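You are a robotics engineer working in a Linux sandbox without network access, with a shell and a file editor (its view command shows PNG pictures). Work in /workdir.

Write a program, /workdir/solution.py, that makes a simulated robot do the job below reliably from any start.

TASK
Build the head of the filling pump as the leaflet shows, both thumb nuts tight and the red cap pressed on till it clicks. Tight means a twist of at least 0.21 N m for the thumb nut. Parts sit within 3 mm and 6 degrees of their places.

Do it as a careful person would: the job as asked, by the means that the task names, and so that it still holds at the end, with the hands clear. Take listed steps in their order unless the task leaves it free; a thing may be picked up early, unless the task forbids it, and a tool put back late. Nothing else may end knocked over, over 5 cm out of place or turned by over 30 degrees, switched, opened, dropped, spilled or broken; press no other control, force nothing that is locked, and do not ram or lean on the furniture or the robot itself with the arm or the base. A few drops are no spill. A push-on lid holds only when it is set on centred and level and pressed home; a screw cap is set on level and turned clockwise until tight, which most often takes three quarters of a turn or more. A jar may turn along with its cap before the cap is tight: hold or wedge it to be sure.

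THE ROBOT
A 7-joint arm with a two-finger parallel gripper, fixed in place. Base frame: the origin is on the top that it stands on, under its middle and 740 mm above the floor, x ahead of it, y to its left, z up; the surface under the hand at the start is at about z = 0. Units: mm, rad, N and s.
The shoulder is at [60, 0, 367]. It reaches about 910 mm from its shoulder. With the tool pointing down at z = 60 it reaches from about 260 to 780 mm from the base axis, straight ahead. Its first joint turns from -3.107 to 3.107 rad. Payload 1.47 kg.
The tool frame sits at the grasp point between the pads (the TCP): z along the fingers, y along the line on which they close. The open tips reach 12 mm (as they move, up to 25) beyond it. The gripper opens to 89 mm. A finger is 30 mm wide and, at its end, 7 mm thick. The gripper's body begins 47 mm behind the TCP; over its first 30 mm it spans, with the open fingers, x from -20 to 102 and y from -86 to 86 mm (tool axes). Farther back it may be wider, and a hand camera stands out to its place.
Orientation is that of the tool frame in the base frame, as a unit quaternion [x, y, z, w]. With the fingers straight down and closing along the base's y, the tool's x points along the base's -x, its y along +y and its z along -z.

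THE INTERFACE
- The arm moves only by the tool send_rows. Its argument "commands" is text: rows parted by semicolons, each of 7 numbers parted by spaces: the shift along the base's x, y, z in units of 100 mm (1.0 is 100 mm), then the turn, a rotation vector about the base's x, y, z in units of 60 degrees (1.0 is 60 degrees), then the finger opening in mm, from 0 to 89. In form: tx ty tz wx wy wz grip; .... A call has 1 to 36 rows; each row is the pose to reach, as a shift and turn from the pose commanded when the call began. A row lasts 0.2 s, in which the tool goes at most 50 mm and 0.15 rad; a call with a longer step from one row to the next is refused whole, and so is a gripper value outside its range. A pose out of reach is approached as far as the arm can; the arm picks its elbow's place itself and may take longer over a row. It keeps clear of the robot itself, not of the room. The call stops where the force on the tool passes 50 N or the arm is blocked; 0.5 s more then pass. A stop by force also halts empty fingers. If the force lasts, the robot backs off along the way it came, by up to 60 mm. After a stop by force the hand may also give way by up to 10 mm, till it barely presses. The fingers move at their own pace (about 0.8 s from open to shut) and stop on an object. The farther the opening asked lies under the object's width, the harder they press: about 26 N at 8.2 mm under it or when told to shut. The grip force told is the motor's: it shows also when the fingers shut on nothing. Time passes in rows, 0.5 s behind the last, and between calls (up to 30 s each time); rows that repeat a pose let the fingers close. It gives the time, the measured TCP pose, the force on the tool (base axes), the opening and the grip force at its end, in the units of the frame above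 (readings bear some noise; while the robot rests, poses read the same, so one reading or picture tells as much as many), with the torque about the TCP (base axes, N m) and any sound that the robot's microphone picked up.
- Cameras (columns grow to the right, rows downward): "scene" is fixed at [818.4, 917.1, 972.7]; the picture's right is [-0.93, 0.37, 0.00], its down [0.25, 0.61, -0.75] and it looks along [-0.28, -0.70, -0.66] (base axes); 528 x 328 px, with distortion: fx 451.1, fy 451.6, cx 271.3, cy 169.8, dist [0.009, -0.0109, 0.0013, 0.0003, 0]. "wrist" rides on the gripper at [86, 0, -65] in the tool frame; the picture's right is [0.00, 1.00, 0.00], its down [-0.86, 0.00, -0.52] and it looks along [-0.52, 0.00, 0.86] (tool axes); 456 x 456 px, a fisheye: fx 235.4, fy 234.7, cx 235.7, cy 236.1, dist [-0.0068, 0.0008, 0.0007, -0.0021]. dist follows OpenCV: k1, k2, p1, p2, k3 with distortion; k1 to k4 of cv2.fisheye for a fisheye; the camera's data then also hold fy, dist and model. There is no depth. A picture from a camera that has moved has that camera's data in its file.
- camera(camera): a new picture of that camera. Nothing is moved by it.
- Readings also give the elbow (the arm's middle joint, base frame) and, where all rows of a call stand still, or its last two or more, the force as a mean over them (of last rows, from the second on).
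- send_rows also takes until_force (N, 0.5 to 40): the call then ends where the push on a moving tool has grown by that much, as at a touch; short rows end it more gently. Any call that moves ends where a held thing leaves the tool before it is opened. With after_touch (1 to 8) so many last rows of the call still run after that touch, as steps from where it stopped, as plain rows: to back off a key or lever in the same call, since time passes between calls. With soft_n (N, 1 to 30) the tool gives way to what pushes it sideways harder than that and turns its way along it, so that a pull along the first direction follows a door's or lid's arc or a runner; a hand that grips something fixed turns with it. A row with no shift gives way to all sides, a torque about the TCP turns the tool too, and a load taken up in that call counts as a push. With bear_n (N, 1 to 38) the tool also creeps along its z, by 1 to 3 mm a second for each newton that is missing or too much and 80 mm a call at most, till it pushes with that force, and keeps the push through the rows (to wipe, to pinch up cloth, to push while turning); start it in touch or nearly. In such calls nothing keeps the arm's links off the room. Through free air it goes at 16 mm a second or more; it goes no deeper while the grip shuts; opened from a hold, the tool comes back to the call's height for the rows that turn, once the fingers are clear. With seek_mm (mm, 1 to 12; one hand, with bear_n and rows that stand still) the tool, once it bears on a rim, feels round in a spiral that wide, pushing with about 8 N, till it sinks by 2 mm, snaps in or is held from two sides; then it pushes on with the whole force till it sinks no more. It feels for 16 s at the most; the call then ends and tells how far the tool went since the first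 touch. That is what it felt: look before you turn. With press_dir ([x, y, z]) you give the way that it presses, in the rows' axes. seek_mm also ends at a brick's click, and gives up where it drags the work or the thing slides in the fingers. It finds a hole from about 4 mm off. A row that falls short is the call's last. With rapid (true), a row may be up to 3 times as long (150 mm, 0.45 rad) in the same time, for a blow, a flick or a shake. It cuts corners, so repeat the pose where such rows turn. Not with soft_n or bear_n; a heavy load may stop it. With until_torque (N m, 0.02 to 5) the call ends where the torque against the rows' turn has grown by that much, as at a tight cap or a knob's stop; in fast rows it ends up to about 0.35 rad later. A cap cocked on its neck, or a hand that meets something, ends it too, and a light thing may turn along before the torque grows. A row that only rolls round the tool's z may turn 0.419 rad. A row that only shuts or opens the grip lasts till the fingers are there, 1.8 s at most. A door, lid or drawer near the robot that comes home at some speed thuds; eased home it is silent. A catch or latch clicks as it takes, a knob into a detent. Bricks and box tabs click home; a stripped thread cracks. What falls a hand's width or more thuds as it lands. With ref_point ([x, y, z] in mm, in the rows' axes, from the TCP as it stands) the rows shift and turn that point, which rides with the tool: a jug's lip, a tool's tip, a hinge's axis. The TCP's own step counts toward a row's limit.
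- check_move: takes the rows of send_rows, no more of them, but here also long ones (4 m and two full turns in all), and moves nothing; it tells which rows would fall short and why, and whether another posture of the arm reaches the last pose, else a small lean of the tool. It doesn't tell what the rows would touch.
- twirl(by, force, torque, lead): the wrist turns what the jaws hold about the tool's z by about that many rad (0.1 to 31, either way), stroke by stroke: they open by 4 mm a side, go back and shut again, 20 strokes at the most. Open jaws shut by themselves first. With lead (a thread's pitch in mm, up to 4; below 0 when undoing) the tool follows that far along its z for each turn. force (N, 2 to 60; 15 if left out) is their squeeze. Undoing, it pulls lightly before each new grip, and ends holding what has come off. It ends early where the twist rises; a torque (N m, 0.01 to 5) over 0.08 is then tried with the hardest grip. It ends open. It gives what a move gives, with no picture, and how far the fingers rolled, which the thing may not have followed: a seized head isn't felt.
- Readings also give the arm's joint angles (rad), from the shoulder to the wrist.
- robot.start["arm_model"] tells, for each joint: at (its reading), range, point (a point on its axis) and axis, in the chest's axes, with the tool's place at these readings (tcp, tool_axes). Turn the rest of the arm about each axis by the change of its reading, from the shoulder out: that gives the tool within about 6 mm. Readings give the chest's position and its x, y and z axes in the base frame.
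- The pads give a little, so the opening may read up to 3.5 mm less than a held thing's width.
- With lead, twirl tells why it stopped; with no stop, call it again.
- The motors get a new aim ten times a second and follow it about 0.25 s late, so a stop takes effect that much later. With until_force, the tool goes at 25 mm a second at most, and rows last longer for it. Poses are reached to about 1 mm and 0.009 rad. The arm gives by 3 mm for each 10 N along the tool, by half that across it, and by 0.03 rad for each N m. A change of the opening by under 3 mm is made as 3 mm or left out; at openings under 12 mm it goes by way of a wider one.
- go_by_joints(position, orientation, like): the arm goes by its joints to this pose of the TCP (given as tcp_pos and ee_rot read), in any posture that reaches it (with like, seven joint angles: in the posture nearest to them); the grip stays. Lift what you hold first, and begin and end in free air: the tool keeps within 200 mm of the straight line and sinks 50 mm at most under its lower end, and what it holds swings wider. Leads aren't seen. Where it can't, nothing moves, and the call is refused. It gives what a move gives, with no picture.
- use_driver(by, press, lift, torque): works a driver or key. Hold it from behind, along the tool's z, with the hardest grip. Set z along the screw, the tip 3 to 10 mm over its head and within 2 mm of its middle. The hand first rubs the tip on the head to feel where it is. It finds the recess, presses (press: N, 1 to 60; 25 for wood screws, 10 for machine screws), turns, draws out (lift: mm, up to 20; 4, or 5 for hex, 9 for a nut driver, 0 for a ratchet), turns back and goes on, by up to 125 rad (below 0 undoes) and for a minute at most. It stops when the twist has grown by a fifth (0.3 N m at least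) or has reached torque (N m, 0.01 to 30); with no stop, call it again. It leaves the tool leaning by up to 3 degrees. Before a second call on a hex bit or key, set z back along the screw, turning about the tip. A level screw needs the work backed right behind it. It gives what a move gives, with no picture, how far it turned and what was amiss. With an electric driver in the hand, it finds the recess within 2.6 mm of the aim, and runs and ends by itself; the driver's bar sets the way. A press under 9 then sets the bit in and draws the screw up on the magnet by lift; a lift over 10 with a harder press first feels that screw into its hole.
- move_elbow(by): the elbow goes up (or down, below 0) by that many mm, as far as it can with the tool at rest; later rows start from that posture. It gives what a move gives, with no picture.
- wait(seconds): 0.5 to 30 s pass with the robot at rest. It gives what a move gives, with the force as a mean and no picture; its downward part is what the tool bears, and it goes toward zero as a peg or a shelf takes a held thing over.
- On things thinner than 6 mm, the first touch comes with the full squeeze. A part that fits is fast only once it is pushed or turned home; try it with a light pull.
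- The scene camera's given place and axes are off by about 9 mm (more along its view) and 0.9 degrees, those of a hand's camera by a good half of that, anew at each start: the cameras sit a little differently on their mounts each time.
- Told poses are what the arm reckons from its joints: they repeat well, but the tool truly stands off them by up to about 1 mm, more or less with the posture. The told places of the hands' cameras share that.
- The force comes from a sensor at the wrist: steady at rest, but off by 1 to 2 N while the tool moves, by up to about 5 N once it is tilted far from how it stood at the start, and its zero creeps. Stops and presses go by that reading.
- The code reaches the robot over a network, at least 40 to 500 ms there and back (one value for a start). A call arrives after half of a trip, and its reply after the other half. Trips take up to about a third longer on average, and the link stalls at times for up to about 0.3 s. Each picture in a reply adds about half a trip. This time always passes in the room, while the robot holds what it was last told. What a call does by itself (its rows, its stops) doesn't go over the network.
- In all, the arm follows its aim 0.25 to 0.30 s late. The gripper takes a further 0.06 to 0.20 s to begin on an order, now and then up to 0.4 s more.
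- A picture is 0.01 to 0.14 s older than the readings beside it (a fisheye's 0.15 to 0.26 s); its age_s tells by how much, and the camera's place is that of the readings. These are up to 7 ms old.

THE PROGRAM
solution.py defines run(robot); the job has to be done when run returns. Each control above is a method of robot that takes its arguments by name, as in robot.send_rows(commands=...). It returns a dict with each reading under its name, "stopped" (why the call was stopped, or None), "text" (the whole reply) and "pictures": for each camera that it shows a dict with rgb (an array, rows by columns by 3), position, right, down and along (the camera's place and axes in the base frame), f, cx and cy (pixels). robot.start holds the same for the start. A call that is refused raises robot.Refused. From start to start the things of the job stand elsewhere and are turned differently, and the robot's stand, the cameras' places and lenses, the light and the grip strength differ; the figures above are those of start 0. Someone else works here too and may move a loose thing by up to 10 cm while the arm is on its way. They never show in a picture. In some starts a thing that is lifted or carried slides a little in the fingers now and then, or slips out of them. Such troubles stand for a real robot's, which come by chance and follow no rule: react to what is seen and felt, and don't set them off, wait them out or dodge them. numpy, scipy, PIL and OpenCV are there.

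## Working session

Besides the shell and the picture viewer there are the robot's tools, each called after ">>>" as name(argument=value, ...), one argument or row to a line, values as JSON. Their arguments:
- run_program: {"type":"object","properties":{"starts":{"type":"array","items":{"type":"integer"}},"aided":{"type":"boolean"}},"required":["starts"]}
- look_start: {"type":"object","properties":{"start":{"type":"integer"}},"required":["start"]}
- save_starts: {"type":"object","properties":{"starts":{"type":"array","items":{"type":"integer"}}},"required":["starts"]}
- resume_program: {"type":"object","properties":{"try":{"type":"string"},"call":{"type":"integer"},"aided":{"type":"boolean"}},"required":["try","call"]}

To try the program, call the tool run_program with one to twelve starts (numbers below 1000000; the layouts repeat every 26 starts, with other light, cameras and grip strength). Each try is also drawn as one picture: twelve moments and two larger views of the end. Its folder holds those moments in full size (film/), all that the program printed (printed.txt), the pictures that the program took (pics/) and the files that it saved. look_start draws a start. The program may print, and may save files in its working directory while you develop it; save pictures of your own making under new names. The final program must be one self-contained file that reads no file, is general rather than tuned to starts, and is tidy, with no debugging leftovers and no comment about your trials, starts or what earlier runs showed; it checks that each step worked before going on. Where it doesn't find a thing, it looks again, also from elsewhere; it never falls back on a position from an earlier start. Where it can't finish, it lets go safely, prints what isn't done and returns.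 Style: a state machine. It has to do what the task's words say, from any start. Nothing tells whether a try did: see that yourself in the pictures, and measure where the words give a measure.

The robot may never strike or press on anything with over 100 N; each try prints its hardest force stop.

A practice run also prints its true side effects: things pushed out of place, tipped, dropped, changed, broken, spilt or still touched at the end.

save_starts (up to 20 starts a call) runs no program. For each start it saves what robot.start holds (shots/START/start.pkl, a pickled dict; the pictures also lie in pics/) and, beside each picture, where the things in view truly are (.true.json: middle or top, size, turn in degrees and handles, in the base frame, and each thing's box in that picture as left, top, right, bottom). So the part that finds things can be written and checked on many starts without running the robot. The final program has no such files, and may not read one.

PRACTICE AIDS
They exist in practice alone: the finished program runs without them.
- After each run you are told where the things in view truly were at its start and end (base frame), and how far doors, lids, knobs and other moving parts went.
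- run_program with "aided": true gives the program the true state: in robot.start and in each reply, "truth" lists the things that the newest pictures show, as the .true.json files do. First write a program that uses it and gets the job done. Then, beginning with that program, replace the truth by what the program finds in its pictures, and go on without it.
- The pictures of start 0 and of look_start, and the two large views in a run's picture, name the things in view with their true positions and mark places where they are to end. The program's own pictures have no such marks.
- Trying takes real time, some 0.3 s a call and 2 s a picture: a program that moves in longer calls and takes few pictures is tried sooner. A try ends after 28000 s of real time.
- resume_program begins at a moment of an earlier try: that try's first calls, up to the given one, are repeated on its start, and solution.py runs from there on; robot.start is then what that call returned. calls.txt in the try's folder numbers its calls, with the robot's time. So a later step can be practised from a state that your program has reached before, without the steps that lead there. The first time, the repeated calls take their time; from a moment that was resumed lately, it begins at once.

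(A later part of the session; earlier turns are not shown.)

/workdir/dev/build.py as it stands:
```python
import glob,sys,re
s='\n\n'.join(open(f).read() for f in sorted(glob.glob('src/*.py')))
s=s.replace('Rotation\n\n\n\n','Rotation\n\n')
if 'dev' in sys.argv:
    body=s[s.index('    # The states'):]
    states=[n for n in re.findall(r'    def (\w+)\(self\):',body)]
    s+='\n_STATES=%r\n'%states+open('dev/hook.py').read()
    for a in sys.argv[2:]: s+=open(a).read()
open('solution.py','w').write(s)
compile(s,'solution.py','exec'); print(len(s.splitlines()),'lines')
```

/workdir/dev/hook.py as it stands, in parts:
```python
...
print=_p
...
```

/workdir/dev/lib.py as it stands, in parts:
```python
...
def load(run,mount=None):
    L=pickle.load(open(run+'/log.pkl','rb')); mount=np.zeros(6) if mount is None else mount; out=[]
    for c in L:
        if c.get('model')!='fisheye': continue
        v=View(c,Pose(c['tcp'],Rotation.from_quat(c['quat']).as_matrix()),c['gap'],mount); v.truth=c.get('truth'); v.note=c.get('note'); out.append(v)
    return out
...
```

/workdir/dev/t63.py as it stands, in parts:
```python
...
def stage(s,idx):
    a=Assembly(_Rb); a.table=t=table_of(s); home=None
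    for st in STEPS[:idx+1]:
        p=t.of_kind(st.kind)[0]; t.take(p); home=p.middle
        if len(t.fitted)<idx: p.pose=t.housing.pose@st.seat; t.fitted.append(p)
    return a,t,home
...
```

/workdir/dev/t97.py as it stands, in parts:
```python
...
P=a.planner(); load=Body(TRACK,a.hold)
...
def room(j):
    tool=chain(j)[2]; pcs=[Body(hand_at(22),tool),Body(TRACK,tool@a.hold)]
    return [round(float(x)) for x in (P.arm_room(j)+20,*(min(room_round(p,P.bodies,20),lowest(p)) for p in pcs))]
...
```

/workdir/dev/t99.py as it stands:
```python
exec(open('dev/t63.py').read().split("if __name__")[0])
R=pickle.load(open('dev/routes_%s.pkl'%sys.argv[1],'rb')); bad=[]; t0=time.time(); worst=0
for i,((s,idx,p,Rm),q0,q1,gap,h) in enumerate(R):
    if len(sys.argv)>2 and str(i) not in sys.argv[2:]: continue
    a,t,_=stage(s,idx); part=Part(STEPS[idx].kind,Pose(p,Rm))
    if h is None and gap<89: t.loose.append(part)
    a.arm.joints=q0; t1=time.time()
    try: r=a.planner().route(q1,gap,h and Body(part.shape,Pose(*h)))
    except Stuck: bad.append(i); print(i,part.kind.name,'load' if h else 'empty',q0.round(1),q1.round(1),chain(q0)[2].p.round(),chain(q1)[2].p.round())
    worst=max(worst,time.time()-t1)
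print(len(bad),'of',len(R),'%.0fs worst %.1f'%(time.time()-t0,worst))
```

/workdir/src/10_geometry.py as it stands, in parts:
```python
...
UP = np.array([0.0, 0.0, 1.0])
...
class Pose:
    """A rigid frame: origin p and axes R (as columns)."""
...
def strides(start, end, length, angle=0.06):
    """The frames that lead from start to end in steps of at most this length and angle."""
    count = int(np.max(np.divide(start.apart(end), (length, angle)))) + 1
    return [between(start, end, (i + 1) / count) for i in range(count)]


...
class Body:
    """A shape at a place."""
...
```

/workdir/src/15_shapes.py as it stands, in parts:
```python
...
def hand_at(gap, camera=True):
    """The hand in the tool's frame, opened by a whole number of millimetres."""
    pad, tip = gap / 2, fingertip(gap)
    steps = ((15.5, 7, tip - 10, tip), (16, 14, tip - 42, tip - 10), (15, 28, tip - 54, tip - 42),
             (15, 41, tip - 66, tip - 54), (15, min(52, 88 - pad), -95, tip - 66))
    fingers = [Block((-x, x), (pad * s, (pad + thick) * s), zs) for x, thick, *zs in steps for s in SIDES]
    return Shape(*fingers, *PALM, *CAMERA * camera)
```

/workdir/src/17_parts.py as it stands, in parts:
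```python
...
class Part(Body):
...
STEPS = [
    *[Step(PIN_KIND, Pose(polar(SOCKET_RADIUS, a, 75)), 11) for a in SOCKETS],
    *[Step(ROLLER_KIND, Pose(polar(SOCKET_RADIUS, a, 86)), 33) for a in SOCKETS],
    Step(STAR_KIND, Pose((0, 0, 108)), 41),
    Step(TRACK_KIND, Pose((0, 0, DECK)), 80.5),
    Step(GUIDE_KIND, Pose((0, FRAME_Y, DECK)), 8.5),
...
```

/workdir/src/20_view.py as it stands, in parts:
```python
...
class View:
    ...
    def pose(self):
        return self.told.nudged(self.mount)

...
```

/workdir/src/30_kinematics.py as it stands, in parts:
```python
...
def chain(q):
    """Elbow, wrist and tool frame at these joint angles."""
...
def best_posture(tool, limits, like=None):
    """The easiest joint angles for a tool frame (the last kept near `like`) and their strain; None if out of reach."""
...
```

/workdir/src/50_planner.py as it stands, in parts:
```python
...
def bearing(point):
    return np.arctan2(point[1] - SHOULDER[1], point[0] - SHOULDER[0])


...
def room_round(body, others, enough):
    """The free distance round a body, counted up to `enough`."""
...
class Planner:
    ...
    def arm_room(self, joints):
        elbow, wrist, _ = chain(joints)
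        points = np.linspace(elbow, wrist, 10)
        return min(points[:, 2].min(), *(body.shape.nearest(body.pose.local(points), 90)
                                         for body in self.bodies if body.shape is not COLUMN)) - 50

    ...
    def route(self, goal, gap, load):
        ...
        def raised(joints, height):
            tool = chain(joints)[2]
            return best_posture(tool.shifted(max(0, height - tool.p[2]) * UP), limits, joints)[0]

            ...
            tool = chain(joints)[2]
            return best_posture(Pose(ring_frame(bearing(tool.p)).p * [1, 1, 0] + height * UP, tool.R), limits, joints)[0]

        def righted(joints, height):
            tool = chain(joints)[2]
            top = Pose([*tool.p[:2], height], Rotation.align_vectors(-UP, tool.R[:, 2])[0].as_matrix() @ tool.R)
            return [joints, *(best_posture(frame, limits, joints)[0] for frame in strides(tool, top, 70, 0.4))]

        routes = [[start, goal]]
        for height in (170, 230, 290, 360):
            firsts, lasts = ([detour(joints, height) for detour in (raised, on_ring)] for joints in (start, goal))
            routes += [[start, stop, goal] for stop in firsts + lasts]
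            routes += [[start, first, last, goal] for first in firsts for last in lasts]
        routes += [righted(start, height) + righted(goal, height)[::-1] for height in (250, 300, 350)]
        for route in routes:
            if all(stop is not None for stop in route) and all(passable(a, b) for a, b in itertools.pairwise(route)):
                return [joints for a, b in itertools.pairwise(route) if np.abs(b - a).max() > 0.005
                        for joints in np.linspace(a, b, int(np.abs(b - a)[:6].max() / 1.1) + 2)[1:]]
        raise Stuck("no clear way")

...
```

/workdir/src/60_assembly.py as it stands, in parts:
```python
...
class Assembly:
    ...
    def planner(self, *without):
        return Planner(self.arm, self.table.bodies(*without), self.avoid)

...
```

```bash
cd /workdir && export OMP_NUM_THREADS=1; cat > /tmp/add.py <<'E'
def righted(joints,height):
    tool = chain(joints)[2]
    top = Pose([*tool.p[:2], height], Rotation.align_vectors(-UP, tool.R[:, 2])[0].as_matrix() @ tool.R)
    return [joints, *(best_posture(frame, a.arm.limits, joints)[0] for frame in strides(tool, top, 70, 0.4))]
r=righted(a.arm.joints,300)+righted(goal,300)[::-1]
for p,q in itertools.pairwise(r):
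    print(p if p is None else p.round(1),None if p is None or q is None else [min(room(j)) for j in np.linspace(p,q,8)])
E
cat dev/t97.py /tmp/add.py > /tmp/t.py; python /tmp/t.py | tail -9
cat > /tmp/u.py <<'E'
exec(open('dev/t63.py').read().split("if __name__")[0])
(s,idx,p,Rm),q0,q1,gap,h=pickle.load(open('dev/routes_2.pkl','rb'))[100]
a,t,_=stage(s,idx); part=Part(STEPS[idx].kind,Pose(p,Rm)); t.loose.append(part); P=a.planner(); print(part.middle,t.housing.pose.p,gap)
for q in (q0,q1): print(P.arm_room(q),room_round(Body(hand_at(round(gap)),chain(q)[2]),P.bodies,30))
E
python /tmp/u.py
```

```text
360 ([0.3, 0.8, -0.0, 0.9, -0.0, 2.4, -0.0], [20, 20, 20, 20, 20]) ([0.3, 0.5, -0.0, 1.4, -0.0, 2.1, -0.0], [20, 20, 20, 20, 20])
no clear way
[-1.1  0.8 -0.1  2.4 -1.2 -1.2  1.1] [20, 0, -7, 18, 20, 20, 20, 20]
[ 0.8 -0.4 -1.6  2.6  1.3  0.2 -0.9] [20, 20, 20, 20, 20, 20, 20, 20]
[ 0.6 -0.4 -1.3  2.5 -0.2  0.5  0.5] [20, 20, 20, 20, 20, 20, 20, 20]
[-0.8 -0.   0.1  2.2  0.   1.   0.5] [20, 20, 20, 20, 20, 20, 20, 20]
[ 0.3 -0.   0.   2.1  0.   1.  -0. ] [20, 20, 20, 20, 20, 20, 20, 20]
[ 0.3  0.3 -0.   1.9  0.   1.3 -0. ] [20, 20, 20, 20, 20, 20, 20, 20]
[ 0.3  0.6 -0.   1.6  0.   1.5 -0. ] [20, 20, 20, 20, 20, 20, 20, 20]
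[383.7  -84.4   10.53] [461.97  31.37   0.  ] 34.0
40 30
40 20.53266095011108
```

```bash
cd /workdir && export OMP_NUM_THREADS=1; python - <<'E'
s=open('src/50_planner.py').read()
a=s.index('        def righted('); b=s.index('        routes = [[start, goal]]')
s=s[:a]+'''        def overhead(joints):
            return np.array([np.clip(bearing(chain(joints)[1]), *limits[0]), -0.3, 0.0, 1.9, *joints[4:]])

'''+s[b:]
s=s.replace('''        routes += [righted(start, height) + righted(goal, height)[::-1] for height in (250, 300, 350)]
''','''        routes += [[start, raised(start, height), overhead(start), overhead(goal), raised(goal, height), goal]
                   for height in (0, 170, 230, 290)]
''')
open('src/50_planner.py','w').write(s)
E
python dev/t97.py | tail -1; python dev/t99.py 1 61; python dev/t99.py 2 100
```

```text
[array([-1.21, -0.3 ,  0.  ,  1.9 , -1.21, -1.21,  1.13]), array([-0.71, -0.3 ,  0.  ,  1.9 , -0.81, -0.19,  0.75]), array([-0.2 , -0.3 ,  0.  ,  1.9 , -0.4 ,  0.84,  0.37]), array([ 0.3 , -0.3 ,  0.  ,  1.9 ,  0.  ,  1.86, -0.01]), array([ 0.3 ,  0.32, -0.  ,  1.56,  0.  ,  1.86, -0.01]), array([ 0.3 ,  0.94, -0.  ,  1.21,  0.  ,  1.86, -0.01])]
0 of 201 1s worst 1.2
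100 red cap empty [-0.5  0.1  0.2  2.8  1.1  0.3  1. ] [-0.3  0.  -0.1  2.7  0.5  0.5 -0.7] [385. -84. 115.] [386. -91. 129.]
1 of 157 1s worst 0.9
```

```bash
cd /workdir && python dev/resume.py 020_start145 74 'curved track' 450 -200 200 && printf '\nPATIENCE=6; LONGEST_SEARCH=6; del STEPS[8:]\n' >> solution.py
```

```text
2052 lines
call 308
```

>>> resume_program(
  try="020_start145",
  call=307,
  aided=true,
)

```text
start 145: the program ran to its end; ended at 787 s after 78 calls; force stops 0; side effects: none; picture: runs/026_start145/film.png
truly, at the start (base frame, mm): roller pin middle [580.0, 113.0, 26.0], turned -99.0 degrees; pump roller middle [719.0, 86.0, 11.0], turned 156.0 degrees; roller pin middle [574.0, 73.0, 26.0], turned -99.0 degrees; pump roller middle [602.0, -89.0, 11.0], turned -151.0 degrees; roller pin middle [568.0, 34.0, 26.0], turned -99.0 degrees; pump roller middle [536.0, -173.0, 11.0], turned -83.0 degrees; rotor star middle [600.0, 250.0, 9.0], turned 69.0 degrees; curved track middle [156.0, -110.0, 29.0], turned -140.0 degrees; tube guide middle [495.0, 201.0, 21.0], turned 126.0 degrees; pump cover middle [310.0, -306.0, 10.0], turned -41.0 degrees; thumb nut middle [100.0, -329.0, 8.0], turned 3.0 degrees; thumb nut middle [42.0, -291.0, 8.0], turned -46.0 degrees; shaft cap middle [210.0, -418.0, 10.0], turned 87.0 degrees; leaflet middle [651.0, -279.0, 133.0], turned -133.0 degrees
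truly, at the end (base frame, mm): roller pin middle [374.0, -91.0, 97.0], turned 30.0 degrees; pump roller middle [386.0, -134.0, 97.0], turned 31.0 degrees; roller pin middle [386.0, -134.0, 97.0], turned 150.0 degrees; pump roller middle [374.0, -91.0, 97.0], turned -1.0 degrees; roller pin middle [417.0, -103.0, 97.0], turned -82.0 degrees; pump roller middle [417.0, -103.0, 97.0], turned 15.0 degrees; rotor star middle [387.0, -104.0, 117.0], turned -134.0 degrees; curved track middle [409.0, -125.0, 99.0], turned 45.0 degrees; tube guide middle [495.0, 201.0, 21.0], turned 126.0 degrees; pump cover middle [310.0, -306.0, 10.0], turned -41.0 degrees; thumb nut middle [100.0, -329.0, 8.0], turned 3.0 degrees; thumb nut middle [42.0, -291.0, 8.0], turned -46.0 degrees; shaft cap middle [210.0, -418.0, 10.0], turned 87.0 degrees; leaflet middle [651.0, -279.0, 133.0], turned -133.0 degrees; pin block middle [574.0, 73.0, 8.0], turned -99.0 degrees
 78  787 The pump head is built. | real 264 cpu 65 | setbacks 2
```

```bash
cd /workdir && grep -vE "  pic |== (choose|inspect)|cpu" runs/026_start145/trace.txt | cut -c1-210 | head -70
```

```text
  9  614    spot [450 -200 10] sight track 0.32 [497 -232 35] l90 off (4, 0) | track 0.16 [501 -228 34] l90 off (9, 0) | track 0.12 [493 -240 35] l90 off (4, 0)
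  9  614    truth ('track', (494.0, -235.0, 35.0), 90) ('track', (494.0, -234.0, 35.0), 90) ('track', (492.0, -236.0, 34.0), 90)
 18  647    spot [497 -232 35] sight track 0.64 [494 -235 34] l90 off (1, 0) | track 0.30 [491 -237 35] l90 off (4, 0) | track 0.29 [495 -233 35] l90 off (2, 0)
 18  647    truth ('track', (494.0, -234.0, 35.0), 90)
 18  647    add curved track [494 -235 34] zaxis [-0.7 0.7 0.0] b 0.47
 18  647 == approach 7 tcp [522 -208 133]
 18  647    curved track [493.6 -234.6 34.3] cost 9.16 tilt 66 tips [-61.3 3.0 40.5] w 24 ways 2 1 q [-1.19 0.78 -0.12 2.45 -1.31 -1.25 1.11]
 25  676    follow curved track True [494 -235 34] [0.0 0.0 0.0] s 0.61
 27  683 == grasp 7 tcp [422 -273 64]
 28  683    follow curved track True [494 -235 34] [0.0 0.0 0.0] s 0.67
 32  689 == carry 7 tcp [421 -273 159]
 33  689    hold curved track d [-3.83 10.64 4.40] [0.1 -0.3 -0.1] s 0.41 ('true-est', '[1.2 2.1 -1.4]', 'tilt', 90)
 33  689 == park 7 tcp [421 -273 159]
 33  689 Setback: no clear way
 33  689 == recover 7 tcp [421 -273 159]
 33  689 == carry 7 tcp [421 -273 159]
 34  689    hold curved track d [0.19 0.09 -0.17] [-0.0 0.1 0.0] s 0.42 ('true-est', '[1.2 1.7 -0.4]', 'tilt', 90)
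 34  689 == park 7 tcp [421 -273 159]
 40  705 == set_down 7 tcp [367 182 157]
 42  714    send_rows until=4 [367.5 183.2 57.5] F [-0.3 0.1 -0.7] T [0.130 -0.060 0.070] gap 22.0 28.2 stopped in row 24:   
 44  717 Setback: the curved track had to be set aside
 54  729    spot [343 100 12] sight track 0.93 [346 102 29] l0 off (1, 0) | track 0.93 [346 102 29] l0 off (1, 0) | track 0.49 [347 105 29] l0 off (3, 0)
 54  729    truth ('track', (345.0, 103.0, 29.0), 180)
 54  729    add curved track [346 102 29] zaxis [0.0 0.0 1.0] b 0.63
 54  729 == approach 7 tcp [368 124 110]
 54  729    curved track [345.5 102.3 29.0] cost 1.16 tilt 0 tips [0.0 49.0 37.0] w 16 ways 1 1 q [0.26 -0.15 0.02 2.78 0.01 0.51 -0.69]
 57  751    follow curved track True [345 101 29] [-0.9 -1.0 0.0] s 0.79
 58  756 == grasp 7 tcp [367 86 62]
 59  756    follow curved track True [345 102 29] [0.4 1.0 -0.0] s 0.73
 63  761 == carry 7 tcp [366 88 158]
 64  761    hold curved track d [0.45 -0.17 0.06] [0.0 -0.0 0.7] s 0.76 ('true-est', '[-0.0 -0.2 -0.9]', 'tilt', 180)
 66  765 == insert 7 tcp [428 -145 243]
 68  766    hold curved track d [-0.35 0.13 -0.16] [0.0 0.0 -0.1] s 0.74 ('true-est', '[0.8 -0.4 -0.7]', 'tilt', 180)
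 72  772    send_rows until=6 soft_=2 [426.9 -143.6 208.6] F [0.2 0.5 -2.4] T [-0.110 -0.020 0.010] gap 16.4 26.8    
 73  778    send_rows until=6 soft_=2 [426.9 -143.9 135.3] F [0.2 0.5 -2.3] T [-0.120 -0.020 0.020] gap 16.4 28.2    
 74  780    send_rows until=4 soft_=2 [427.2 -144.0 132.0] F [0.1 0.5 -2.2] T [-0.110 -0.010 0.000] gap 16.4 28.0 stopped in row 6:    
 74  780 == release 7 tcp [427 -144 132]
 74  780    ended off goal (housing axes) curved track [0.21 -0.32 -0.39] ang 0.2 toolx [-1.0 -0.0 0.0]
 76  784 == verify 7 tcp [427 -144 206]
 77  784    seat 1 views h 0.0 ('true', '[0.3 0.9 0.0]', 180)
 77  784 == finish 8 tcp [427 -144 206]
 78  787 The pump head is built.
```

```bash
cd /workdir && rm -rf old/src_026 && cp -r src old/src_026 && python dev/build.py && python dev/lint.py; python dev/build.py dev dev/drops.py
```

```text
1932 lines
undefined names ['np']
undefined attrs ['start', 'COARSE']
unused []
long [(113, 127), (1769, 126)]
2069 lines
```

>>> run_program(
  starts=[152,153,154,155,156,157,158,159,160,161,162,163],
  aided=true,
)

```text
start 152: the program ran to its end; ended at 1739 s after 687 calls; force stops 0; side effects: none; picture: runs/027_start152/film.png
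truly, at the start (base frame, mm): roller pin middle [740.0, 139.0, 26.0], turned -135.0 degrees; pump roller middle [756.0, 71.0, 11.0], turned -158.0 degrees; roller pin middle [712.0, 111.0, 26.0], turned -135.0 degrees; pump roller middle [667.0, -4.0, 11.0], turned -62.0 degrees; roller pin middle [684.0, 83.0, 26.0], turned -135.0 degrees; pump roller middle [651.0, 298.0, 11.0], turned -111.0 degrees; rotor star middle [696.0, 215.0, 9.0], turned 70.0 degrees; curved track middle [308.0, -28.0, 29.0], turned -124.0 degrees; tube guide middle [613.0, 174.0, 21.0], turned 159.0 degrees; pump cover middle [414.0, -192.0, 10.0], turned -120.0 degrees; thumb nut middle [305.0, -428.0, 8.0], turned -18.0 degrees; thumb nut middle [274.0, -275.0, 8.0], turned 120.0 degrees; shaft cap middle [461.0, -325.0, 10.0], turned -66.0 degrees
truly, at the end (base frame, mm): pump roller middle [480.0, 16.0, 97.0], turned -6.0 degrees; rotor star middle [505.0, -1.0, 117.0], turned 105.0 degrees; curved track middle [515.0, -20.0, 99.0], turned -135.0 degrees; tube guide middle [453.0, 42.0, 91.0], turned -135.0 degrees; pump cover middle [499.0, -4.0, 138.0], turned 45.0 degrees; thumb nut middle [545.0, 43.0, 142.0], turned 14.0 degrees; thumb nut middle [321.0, -304.0, 15.0], turned 45.0 degrees; shaft cap middle [461.0, -325.0, 10.0], turned -66.0 degrees; leaflet middle [730.0, -190.0, 133.0], turned -137.0 degrees
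687 1739 Not done, still to be fitted: thumb nut, red cap | real 2115 cpu 203 | setbacks 16

start 153: the program ran to its end; ended at 1127 s after 443 calls; force stops 0; side effects: none; picture: runs/027_start153/film.png
truly, at the start (base frame, mm): roller pin middle [351.0, 328.0, 26.0], turned -42.0 degrees; pump roller middle [80.0, 494.0, 11.0], turned 72.0 degrees; roller pin middle [380.0, 301.0, 26.0], turned -42.0 degrees; pump roller middle [450.0, 19.0, 11.0], turned -54.0 degrees; roller pin middle [410.0, 274.0, 26.0], turned -42.0 degrees; pump roller middle [216.0, 253.0, 11.0], turned 146.0 degrees; rotor star middle [90.0, 373.0, 9.0], turned -2.0 degrees; curved track middle [484.0, -155.0, 29.0], turned -77.0 degrees; tube guide middle [365.0, 527.0, 21.0], turned -65.0 degrees; pump cover middle [596.0, -16.0, 10.0], turned -30.0 degrees; thumb nut middle [372.0, -39.0, 8.0], turned 84.0 degrees; thumb nut middle [724.0, -222.0, 8.0], turned 97.0 degrees; shaft cap middle [766.0, -157.0, 10.0], turned -53.0 degrees
truly, at the end (base frame, mm): pump roller middle [338.0, 126.0, 97.0], turned -152.0 degrees; pump roller middle [350.0, 171.0, 97.0], turned 81.0 degrees; pump roller middle [383.0, 138.0, 97.0], turned 26.0 degrees; rotor star middle [356.0, 151.0, 117.0], turned -165.0 degrees; curved track middle [373.0, 161.0, 99.0], turned -45.0 degrees; tube guide middle [312.0, 99.0, 91.0], turned -45.0 degrees; pump cover middle [358.0, 145.0, 138.0], turned 135.0 degrees; thumb nut middle [404.0, 98.0, 142.0], turned 93.0 degrees; thumb nut middle [310.0, 192.0, 142.0], turned 127.0 degrees; shaft cap middle [357.0, 145.0, 146.0], turned -46.0 degrees; pin block middle [381.0, 300.0, 8.0], turned -42.0 degrees; leaflet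 middle [618.0, 292.0, 133.0], turned -42.0 degrees
443 1127 The pump head is built. | real 1537 cpu 102 | setbacks 4

start 154: the program ran to its end; ended at 1797 s after 918 calls; force stops 0; side effects: none; picture: runs/027_start154/film.png
truly, at the start (base frame, mm): roller pin middle [360.0, 232.0, 26.0], turned -116.0 degrees; pump roller middle [257.0, 306.0, 11.0], turned 175.0 degrees; roller pin middle [342.0, 196.0, 26.0], turned -116.0 degrees; pump roller middle [532.0, 291.0, 11.0], turned 45.0 degrees; roller pin middle [324.0, 160.0, 26.0], turned -116.0 degrees; pump roller middle [427.0, 103.0, 11.0], turned -129.0 degrees; rotor star middle [439.0, 343.0, 9.0], turned -137.0 degrees; curved track middle [177.0, -253.0, 29.0], turned -90.0 degrees; tube guide middle [188.0, 75.0, 21.0], turned -62.0 degrees; pump cover middle [412.0, -334.0, 10.0], turned -105.0 degrees; thumb nut middle [309.0, -514.0, 8.0], turned 177.0 degrees; thumb nut middle [586.0, -426.0, 8.0], turned -44.0 degrees; shaft cap middle [337.0, -469.0, 10.0], turned 173.0 degrees; pin block middle [342.0, 196.0, 8.0], turned -116.0 degrees; leaflet middle [647.0, 11.0, 133.0], turned -92.0 degrees
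truly, at the end (base frame, mm): pump roller middle [329.0, -51.0, 97.0], turned 117.0 degrees; rotor star middle [348.0, -50.0, 117.0], turned -90.0 degrees; curved track middle [378.0, -51.0, 99.0], turned -90.0 degrees; tube guide middle [291.0, -50.0, 91.0], turned -90.0 degrees; pump cover middle [356.0, -50.0, 138.0], turned -90.0 degrees; thumb nut middle [355.0, 16.0, 142.0], turned -137.0 degrees; shaft cap middle [337.0, -469.0, 10.0], turned 173.0 degrees
918 1797 Not done, still to be fitted: thumb nut, red cap | real 2408 cpu 353 | setbacks 9

start 155: the program ran to its end; ended at 855 s after 400 calls; force stops 0; side effects: none; picture: runs/027_start155/film.png
truly, at the start (base frame, mm): roller pin middle [673.0, 59.0, 26.0], turned -99.0 degrees; pump roller middle [429.0, 73.0, 11.0], turned -179.0 degrees; roller pin middle [667.0, 20.0, 26.0], turned -99.0 degrees; pump roller middle [768.0, 119.0, 11.0], turned 30.0 degrees; roller pin middle [661.0, -20.0, 26.0], turned -99.0 degrees; pump roller middle [709.0, 369.0, 11.0], turned 6.0 degrees; rotor star middle [401.0, 208.0, 9.0], turned -10.0 degrees; curved track middle [305.0, -111.0, 29.0], turned 68.0 degrees; tube guide middle [595.0, 303.0, 21.0], turned 49.0 degrees; pump cover middle [376.0, -245.0, 10.0], turned -137.0 degrees; thumb nut middle [126.0, -342.0, 8.0], turned 86.0 degrees; thumb nut middle [169.0, -207.0, 8.0], turned -114.0 degrees; shaft cap middle [281.0, -384.0, 10.0], turned 8.0 degrees
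truly, at the end (base frame, mm): roller pin middle [480.0, 15.0, 97.0], turned 30.0 degrees; pump roller middle [429.0, 73.0, 11.0], turned -179.0 degrees; roller pin middle [628.0, -55.0, 5.0], turned 108.0 degrees; pump roller middle [768.0, 119.0, 11.0], turned 30.0 degrees; roller pin middle [492.0, -28.0, 97.0], turned 165.0 degrees; pump roller middle [709.0, 369.0, 11.0], turned 6.0 degrees; rotor star middle [401.0, 208.0, 9.0], turned -10.0 degrees; curved track middle [305.0, -111.0, 29.0], turned 68.0 degrees; tube guide middle [595.0, 303.0, 21.0], turned 49.0 degrees; pump cover middle [376.0, -245.0, 10.0], turned -137.0 degrees; thumb nut middle [126.0, -342.0, 8.0], turned 86.0 degrees; thumb nut middle [169.0, -207.0, 8.0], turned -114.0 degrees; shaft cap middle [281.0, -384.0, 10.0], turned 8.0 degrees
400  855 Not done, still to be fitted: roller pin, roller, roller, roller, rotor star, curved track, tube guide, cover, thumb nut, thumb nut, red cap | real 1218 cpu 212 | setbacks 10

start 156: the program ran to its end; ended at 1199 s after 436 calls; force stops 0; side effects: none; picture: runs/027_start156/film.png
truly, at the start (base frame, mm): roller pin middle [639.0, 125.0, 26.0], turned -137.0 degrees; pump roller middle [570.0, -76.0, 11.0], turned 112.0 degrees; roller pin middle [610.0, 98.0, 26.0], turned -137.0 degrees; pump roller middle [539.0, 162.0, 11.0], turned 110.0 degrees; roller pin middle [581.0, 71.0, 26.0], turned -137.0 degrees; pump roller middle [556.0, -15.0, 11.0], turned 116.0 degrees; rotor star middle [750.0, 127.0, 9.0], turned -67.0 degrees; curved track middle [104.0, -412.0, 29.0], turned 148.0 degrees; tube guide middle [546.0, 346.0, 21.0], turned -102.0 degrees; pump cover middle [216.0, -177.0,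 10.0], turned -123.0 degrees; thumb nut middle [364.0, -270.0, 8.0], turned -100.0 degrees; thumb nut middle [461.0, -116.0, 8.0], turned 168.0 degrees; shaft cap middle [375.0, -431.0, 10.0], turned -14.0 degrees
truly, at the end (base frame, mm): pump roller middle [421.0, -29.0, 97.0], turned -102.0 degrees; roller pin middle [421.0, -29.0, 97.0], turned 102.0 degrees; pump roller middle [409.0, 15.0, 97.0], turned -130.0 degrees; roller pin middle [453.0, 3.0, 97.0], turned -134.0 degrees; pump roller middle [453.0, 4.0, 97.0], turned -169.0 degrees; rotor star middle [426.0, -10.0, 117.0], turned -15.0 degrees; curved track middle [444.0, -19.0, 99.0], turned -135.0 degrees; tube guide middle [382.0, 42.0, 91.0], turned 45.0 degrees; pump cover middle [428.0, -3.0, 138.0], turned 45.0 degrees; thumb nut middle [474.0, 43.0, 142.0], turned -78.0 degrees; thumb nut middle [381.0, -50.0, 142.0], turned 172.0 degrees; shaft cap middle [428.0, -3.0, 146.0], turned 47.0 degrees; pin block middle [610.0, 98.0, 8.0], turned -137.0 degrees; leaflet middle [709.0, -136.0, 133.0], turned -135.0 degrees
436 1199 The pump head is built. | real 1539 cpu 78 | setbacks 3

start 157: the program ran to its end; ended at 1290 s after 557 calls; force stops 0; side effects: none; picture: runs/027_start157/film.png
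truly, at the start (base frame, mm): roller pin middle [525.0, 98.0, 26.0], turned -165.0 degrees; pump roller middle [691.0, 171.0, 11.0], turned 49.0 degrees; roller pin middle [486.0, 87.0, 26.0], turned -165.0 degrees; pump roller middle [674.0, 19.0, 11.0], turned -67.0 degrees; roller pin middle [448.0, 77.0, 26.0], turned -165.0 degrees; pump roller middle [762.0, 38.0, 11.0], turned -67.0 degrees; rotor star middle [827.0, 84.0, 9.0], turned -151.0 degrees; curved track middle [164.0, -284.0, 29.0], turned -131.0 degrees; tube guide middle [552.0, -89.0, 21.0], turned 62.0 degrees; pump cover middle [266.0, -349.0, 10.0], turned -134.0 degrees; thumb nut middle [168.0, -98.0, 8.0], turned 136.0 degrees; thumb nut middle [16.0, -230.0, 8.0], turned 39.0 degrees; shaft cap middle [74.0, -420.0, 10.0], turned -114.0 degrees
truly, at the end (base frame, mm): pump roller middle [386.0, -135.0, 97.0], turned -86.0 degrees; roller pin middle [418.0, -103.0, 97.0], turned -168.0 degrees; pump roller middle [374.0, -91.0, 97.0], turned 59.0 degrees; pump roller middle [418.0, -103.0, 97.0], turned -37.0 degrees; rotor star middle [399.0, -108.0, 117.0], turned 104.0 degrees; curved track middle [408.0, -126.0, 99.0], turned -135.0 degrees; tube guide middle [346.0, -64.0, 91.0], turned 45.0 degrees; pump cover middle [391.0, -110.0, 138.0], turned 44.0 degrees; thumb nut middle [439.0, -63.0, 142.0], turned 140.0 degrees; thumb nut middle [346.0, -156.0, 142.0], turned -78.0 degrees; shaft cap middle [392.0, -110.0, 146.0], turned -47.0 degrees; leaflet middle [600.0, -308.0, 133.0], turned -137.0 degrees; pin block middle [487.0, 85.0, 8.0], turned -165.0 degrees
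557 1290 The pump head is built. | real 1770 cpu 128 | setbacks 6

start 158: the program ran to its end; ended at 1045 s after 428 calls; force stops 0; side effects: none; picture: runs/027_start158/film.png
truly, at the start (base frame, mm): roller pin middle [541.0, 81.0, 26.0], turned -131.0 degrees; pump roller middle [436.0, -154.0, 11.0], turned 51.0 degrees; roller pin middle [515.0, 50.0, 26.0], turned -131.0 degrees; pump roller middle [467.0, 85.0, 11.0], turned -129.0 degrees; roller pin middle [489.0, 20.0, 26.0], turned -131.0 degrees; pump roller middle [631.0, 111.0, 11.0], turned 101.0 degrees; rotor star middle [706.0, 68.0, 9.0], turned 81.0 degrees; curved track middle [178.0, -210.0, 29.0], turned -132.0 degrees; tube guide middle [683.0, 227.0, 21.0], turned 130.0 degrees; pump cover middle [244.0, -308.0, 10.0], turned -133.0 degrees; thumb nut middle [-2.0, -161.0, 8.0], turned -142.0 degrees; thumb nut middle [362.0, -213.0, 8.0], turned -25.0 degrees; shaft cap middle [187.0, -437.0, 10.0], turned 4.0 degrees; leaflet middle [507.0, -304.0, 133.0], turned -136.0 degrees
truly, at the end (base frame, mm): pump roller middle [383.0, -68.0, 97.0], turned 111.0 degrees; pump roller middle [350.0, -100.0, 97.0], turned 140.0 degrees; pump roller middle [338.0, -55.0, 97.0], turned -149.0 degrees; rotor star middle [364.0, -73.0, 117.0], turned 106.0 degrees; curved track middle [374.0, -90.0, 99.0], turned -135.0 degrees; tube guide middle [312.0, -28.0, 91.0], turned -135.0 degrees; pump cover middle [358.0, -75.0, 138.0], turned -135.0 degrees; thumb nut middle [404.0, -27.0, 142.0], turned -68.0 degrees; thumb nut middle [310.0, -121.0, 142.0], turned 10.0 degrees; shaft cap middle [357.0, -74.0, 146.0], turned 47.0 degrees; leaflet middle [507.0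, -304.0, 133.0], turned -136.0 degrees; pin block middle [515.0, 50.0, 8.0], turned -131.0 degrees
428 1044 The pump head is built. | real 1502 cpu 84 | setbacks 3

start 159: the program ran to its end; ended at 1043 s after 394 calls; force stops 0; side effects: none; picture: runs/027_start159/film.png
truly, at the start (base frame, mm): roller pin middle [431.0, 608.0, 26.0], turned -105.0 degrees; pump roller middle [535.0, 682.0, 11.0], turned 102.0 degrees; roller pin middle [421.0, 570.0, 26.0], turned -105.0 degrees; pump roller middle [472.0, 299.0, 11.0], turned -154.0 degrees; roller pin middle [411.0, 531.0, 26.0], turned -105.0 degrees; pump roller middle [246.0, 347.0, 11.0], turned 114.0 degrees; rotor star middle [242.0, 686.0, 9.0], turned -87.0 degrees; curved track middle [168.0, 307.0, 29.0], turned -81.0 degrees; tube guide middle [460.0, 728.0, 21.0], turned -40.0 degrees; pump cover middle [550.0, 53.0, 10.0], turned -14.0 degrees; thumb nut middle [205.0, -138.0, 8.0], turned -2.0 degrees; thumb nut middle [373.0, -130.0, 8.0], turned 0.0 degrees; shaft cap middle [298.0, 53.0, 10.0], turned -160.0 degrees
truly, at the end (base frame, mm): pump roller middle [330.0, 351.0, 97.0], turned 27.0 degrees; pump roller middle [368.0, 327.0, 97.0], turned 145.0 degrees; roller pin middle [368.0, 373.0, 97.0], turned -103.0 degrees; pump roller middle [368.0, 373.0, 97.0], turned 9.0 degrees; rotor star middle [348.0, 351.0, 117.0], turned -90.0 degrees; curved track middle [378.0, 351.0, 99.0], turned -90.0 degrees; tube guide middle [292.0, 351.0, 91.0], turned -90.0 degrees; pump cover middle [355.0, 351.0, 138.0], turned -90.0 degrees; thumb nut middle [355.0, 416.0, 142.0], turned 103.0 degrees; thumb nut middle [355.0, 284.0, 142.0], turned 46.0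 degrees; shaft cap middle [355.0, 350.0, 146.0], turned -149.0 degrees; leaflet middle [633.0, 391.0, 133.0], turned -97.0 degrees; pin block middle [422.0, 569.0, 8.0], turned -104.0 degrees
394 1043 The pump head is built. | real 1444 cpu 85 | setbacks 2

start 160: the program ran to its end; ended at 1382 s after 548 calls; force stops 0; side effects: none; picture: runs/027_start160/film.png
truly, at the start (base frame, mm): roller pin middle [612.0, 278.0, 26.0], turned -124.0 degrees; pump roller middle [534.0, 382.0, 11.0], turned 103.0 degrees; roller pin middle [590.0, 244.0, 26.0], turned -124.0 degrees; pump roller middle [523.0, -89.0, 11.0], turned -48.0 degrees; roller pin middle [568.0, 211.0, 26.0], turned -124.0 degrees; pump roller middle [518.0, 161.0, 11.0], turned -37.0 degrees; rotor star middle [722.0, 150.0, 9.0], turned -76.0 degrees; curved track middle [188.0, -398.0, 29.0], turned -37.0 degrees; tube guide middle [387.0, 161.0, 21.0], turned 162.0 degrees; pump cover middle [341.0, -107.0, 10.0], turned -42.0 degrees; thumb nut middle [253.0, -328.0, 8.0], turned -151.0 degrees; thumb nut middle [458.0, -172.0, 8.0], turned 124.0 degrees; shaft cap middle [269.0, -204.0, 10.0], turned 91.0 degrees
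truly, at the end (base frame, mm): roller pin middle [457.0, 7.0, 97.0], turned 105.0 degrees; pump roller middle [445.0, 51.0, 97.0], turned -167.0 degrees; pump roller middle [457.0, 7.0, 97.0], turned -108.0 degrees; roller pin middle [489.0, 39.0, 97.0], turned -135.0 degrees; pump roller middle [489.0, 39.0, 97.0], turned -50.0 degrees; rotor star middle [462.0, 25.0, 117.0], turned -15.0 degrees; curved track middle [480.0, 16.0, 99.0], turned -135.0 degrees; tube guide middle [418.0, 77.0, 91.0], turned -135.0 degrees; pump cover middle [463.0, 32.0, 138.0], turned -135.0 degrees; thumb nut middle [510.0, 79.0, 142.0], turned -141.0 degrees; thumb nut middle [416.0, -15.0, 142.0], turned -26.0 degrees; shaft cap middle [463.0, 32.0, 146.0], turned 106.0 degrees; leaflet middle [718.0, -106.0, 133.0], turned -136.0 degrees; pin block middle [590.0, 245.0, 8.0], turned -124.0 degrees
548 1382 The pump head is built. | real 1900 cpu 188 | setbacks 5

start 161: the program ran to its end; ended at 1361 s after 564 calls; force stops 0; side effects: none; picture: runs/027_start161/film.png
truly, at the start (base frame, mm): roller pin middle [611.0, 46.0, 26.0], turned -118.0 degrees; pump roller middle [316.0, -5.0, 11.0], turned 150.0 degrees; roller pin middle [592.0, 11.0, 26.0], turned -118.0 degrees; pump roller middle [424.0, 107.0, 11.0], turned -42.0 degrees; roller pin middle [573.0, -24.0, 26.0], turned -118.0 degrees; pump roller middle [526.0, 53.0, 11.0], turned 33.0 degrees; rotor star middle [759.0, 329.0, 9.0], turned 92.0 degrees; curved track middle [206.0, -141.0, 29.0], turned -171.0 degrees; tube guide middle [709.0, 187.0, 21.0], turned -26.0 degrees; pump cover middle [328.0, -290.0, 10.0], turned -152.0 degrees; thumb nut middle [23.0, -241.0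, 8.0], turned -176.0 degrees; thumb nut middle [424.0, -461.0, 8.0], turned -150.0 degrees; shaft cap middle [137.0, -311.0, 10.0], turned 158.0 degrees
truly, at the end (base frame, mm): roller pin middle [421.0, -100.0, 97.0], turned 135.0 degrees; pump roller middle [421.0, -100.0, 97.0], turned -90.0 degrees; roller pin middle [453.0, -67.0, 97.0], turned -120.0 degrees; pump roller middle [453.0, -67.0, 97.0], turned 48.0 degrees; rotor star middle [426.0, -81.0, 117.0], turned -15.0 degrees; curved track middle [444.0, -91.0, 99.0], turned -135.0 degrees; tube guide middle [383.0, -29.0, 91.0], turned -135.0 degrees; pump cover middle [428.0, -74.0, 138.0], turned 45.0 degrees; thumb nut middle [474.0, -27.0, 142.0], turned 36.0 degrees; thumb nut middle [381.0, -121.0, 142.0], turned 69.0 degrees; shaft cap middle [428.0, -74.0, 146.0], turned -150.0 degrees; pin block middle [592.0, 10.0, 8.0], turned -119.0 degrees; leaflet middle [700.0, -174.0, 133.0], turned -125.0 degrees
564 1361 The pump head is built. | real 1885 cpu 208 | setbacks 7

start 162: the program ran to its end; ended at 1230 s after 484 calls; force stops 0; side effects: none; picture: runs/027_start162/film.png
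truly, at the start (base frame, mm): roller pin middle [325.0, 307.0, 26.0], turned -74.0 degrees; pump roller middle [426.0, 1.0, 11.0], turned -24.0 degrees; roller pin middle [336.0, 269.0, 26.0], turned -74.0 degrees; pump roller middle [133.0, 576.0, 11.0], turned -52.0 degrees; roller pin middle [347.0, 231.0, 26.0], turned -74.0 degrees; pump roller middle [253.0, 218.0, 11.0], turned -12.0 degrees; rotor star middle [429.0, 367.0, 9.0], turned 129.0 degrees; curved track middle [186.0, -169.0, 29.0], turned -122.0 degrees; tube guide middle [117.0, 290.0, 21.0], turned -44.0 degrees; pump cover middle [376.0, -142.0, 10.0], turned 93.0 degrees; thumb nut middle [521.0, -261.0, 8.0], turned -104.0 degrees; thumb nut middle [345.0, -289.0, 8.0], turned -37.0 degrees; shaft cap middle [469.0, -342.0, 10.0], turned -87.0 degrees; pin block middle [336.0, 269.0, 8.0], turned -74.0 degrees
truly, at the end (base frame, mm): pump roller middle [318.0, 77.0, 97.0], turned -140.0 degrees; pump roller middle [280.0, 100.0, 97.0], turned -127.0 degrees; rotor star middle [299.0, 100.0, 117.0], turned -90.0 degrees; curved track middle [328.0, 100.0, 99.0], turned -90.0 degrees; tube guide middle [182.0, 90.0, 9.0], turned 9.0 degrees; pump cover middle [376.0, -142.0, 10.0], turned 93.0 degrees; thumb nut middle [521.0, -261.0, 8.0], turned -104.0 degrees; thumb nut middle [345.0, -289.0, 8.0], turned -37.0 degrees; shaft cap middle [469.0, -342.0, 10.0], turned -87.0 degrees; pin block middle [336.0, 269.0, 8.0], turned -74.0 degrees; leaflet middle [571.0, 62.0, 133.0], turned -92.0 degrees
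484 1229 Not done, still to be fitted: tube guide, cover, thumb nut, thumb nut, red cap | real 1616 cpu 254 | setbacks 11

start 163: the program ran to its end; ended at 1296 s after 600 calls; force stops 0; side effects: none; picture: runs/027_start163/film.png
truly, at the start (base frame, mm): roller pin middle [380.0, 398.0, 26.0], turned -83.0 degrees; pump roller middle [478.0, 278.0, 11.0], turned 84.0 degrees; roller pin middle [385.0, 358.0, 26.0], turned -83.0 degrees; pump roller middle [522.0, 467.0, 11.0], turned -67.0 degrees; roller pin middle [390.0, 318.0, 26.0], turned -83.0 degrees; pump roller middle [484.0, 172.0, 11.0], turned -37.0 degrees; rotor star middle [483.0, 362.0, 9.0], turned -34.0 degrees; curved track middle [327.0, -77.0, 29.0], turned -99.0 degrees; tube guide middle [308.0, 653.0, 21.0], turned -50.0 degrees; pump cover middle [550.0, -189.0, 10.0], turned -76.0 degrees; thumb nut middle [221.0, 183.0, 8.0], turned -165.0 degrees; thumb nut middle [464.0, 65.0, 8.0], turned -85.0 degrees; shaft cap middle [428.0, -261.0, 10.0], turned 98.0 degrees; leaflet middle [654.0, 156.0, 133.0], turned -88.0 degrees
truly, at the end (base frame, mm): pump roller middle [329.0, 150.0, 97.0], turned -127.0 degrees; roller pin middle [368.0, 127.0, 97.0], turned 149.0 degrees; pump roller middle [368.0, 172.0, 97.0], turned -165.0 degrees; roller pin middle [368.0, 173.0, 97.0], turned -60.0 degrees; pump roller middle [368.0, 127.0, 97.0], turned -167.0 degrees; rotor star middle [359.0, 156.0, 117.0], turned 150.0 degrees; curved track middle [378.0, 150.0, 99.0], turned -90.0 degrees; tube guide middle [291.0, 150.0, 91.0], turned -90.0 degrees; pump cover middle [356.0, 150.0, 138.0], turned -90.0 degrees; thumb nut middle [355.0, 216.0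, 142.0], turned 57.0 degrees; thumb nut middle [355.0, 84.0, 142.0], turned -112.0 degrees; shaft cap middle [355.0, 150.0, 146.0], turned 147.0 degrees; pin block middle [385.0, 358.0, 8.0], turned -83.0 degrees; leaflet middle [660.0, 156.0, 133.0], turned -88.0 degrees
600 1296 The pump head is built. | real 1759 cpu 137 | setbacks 7
```

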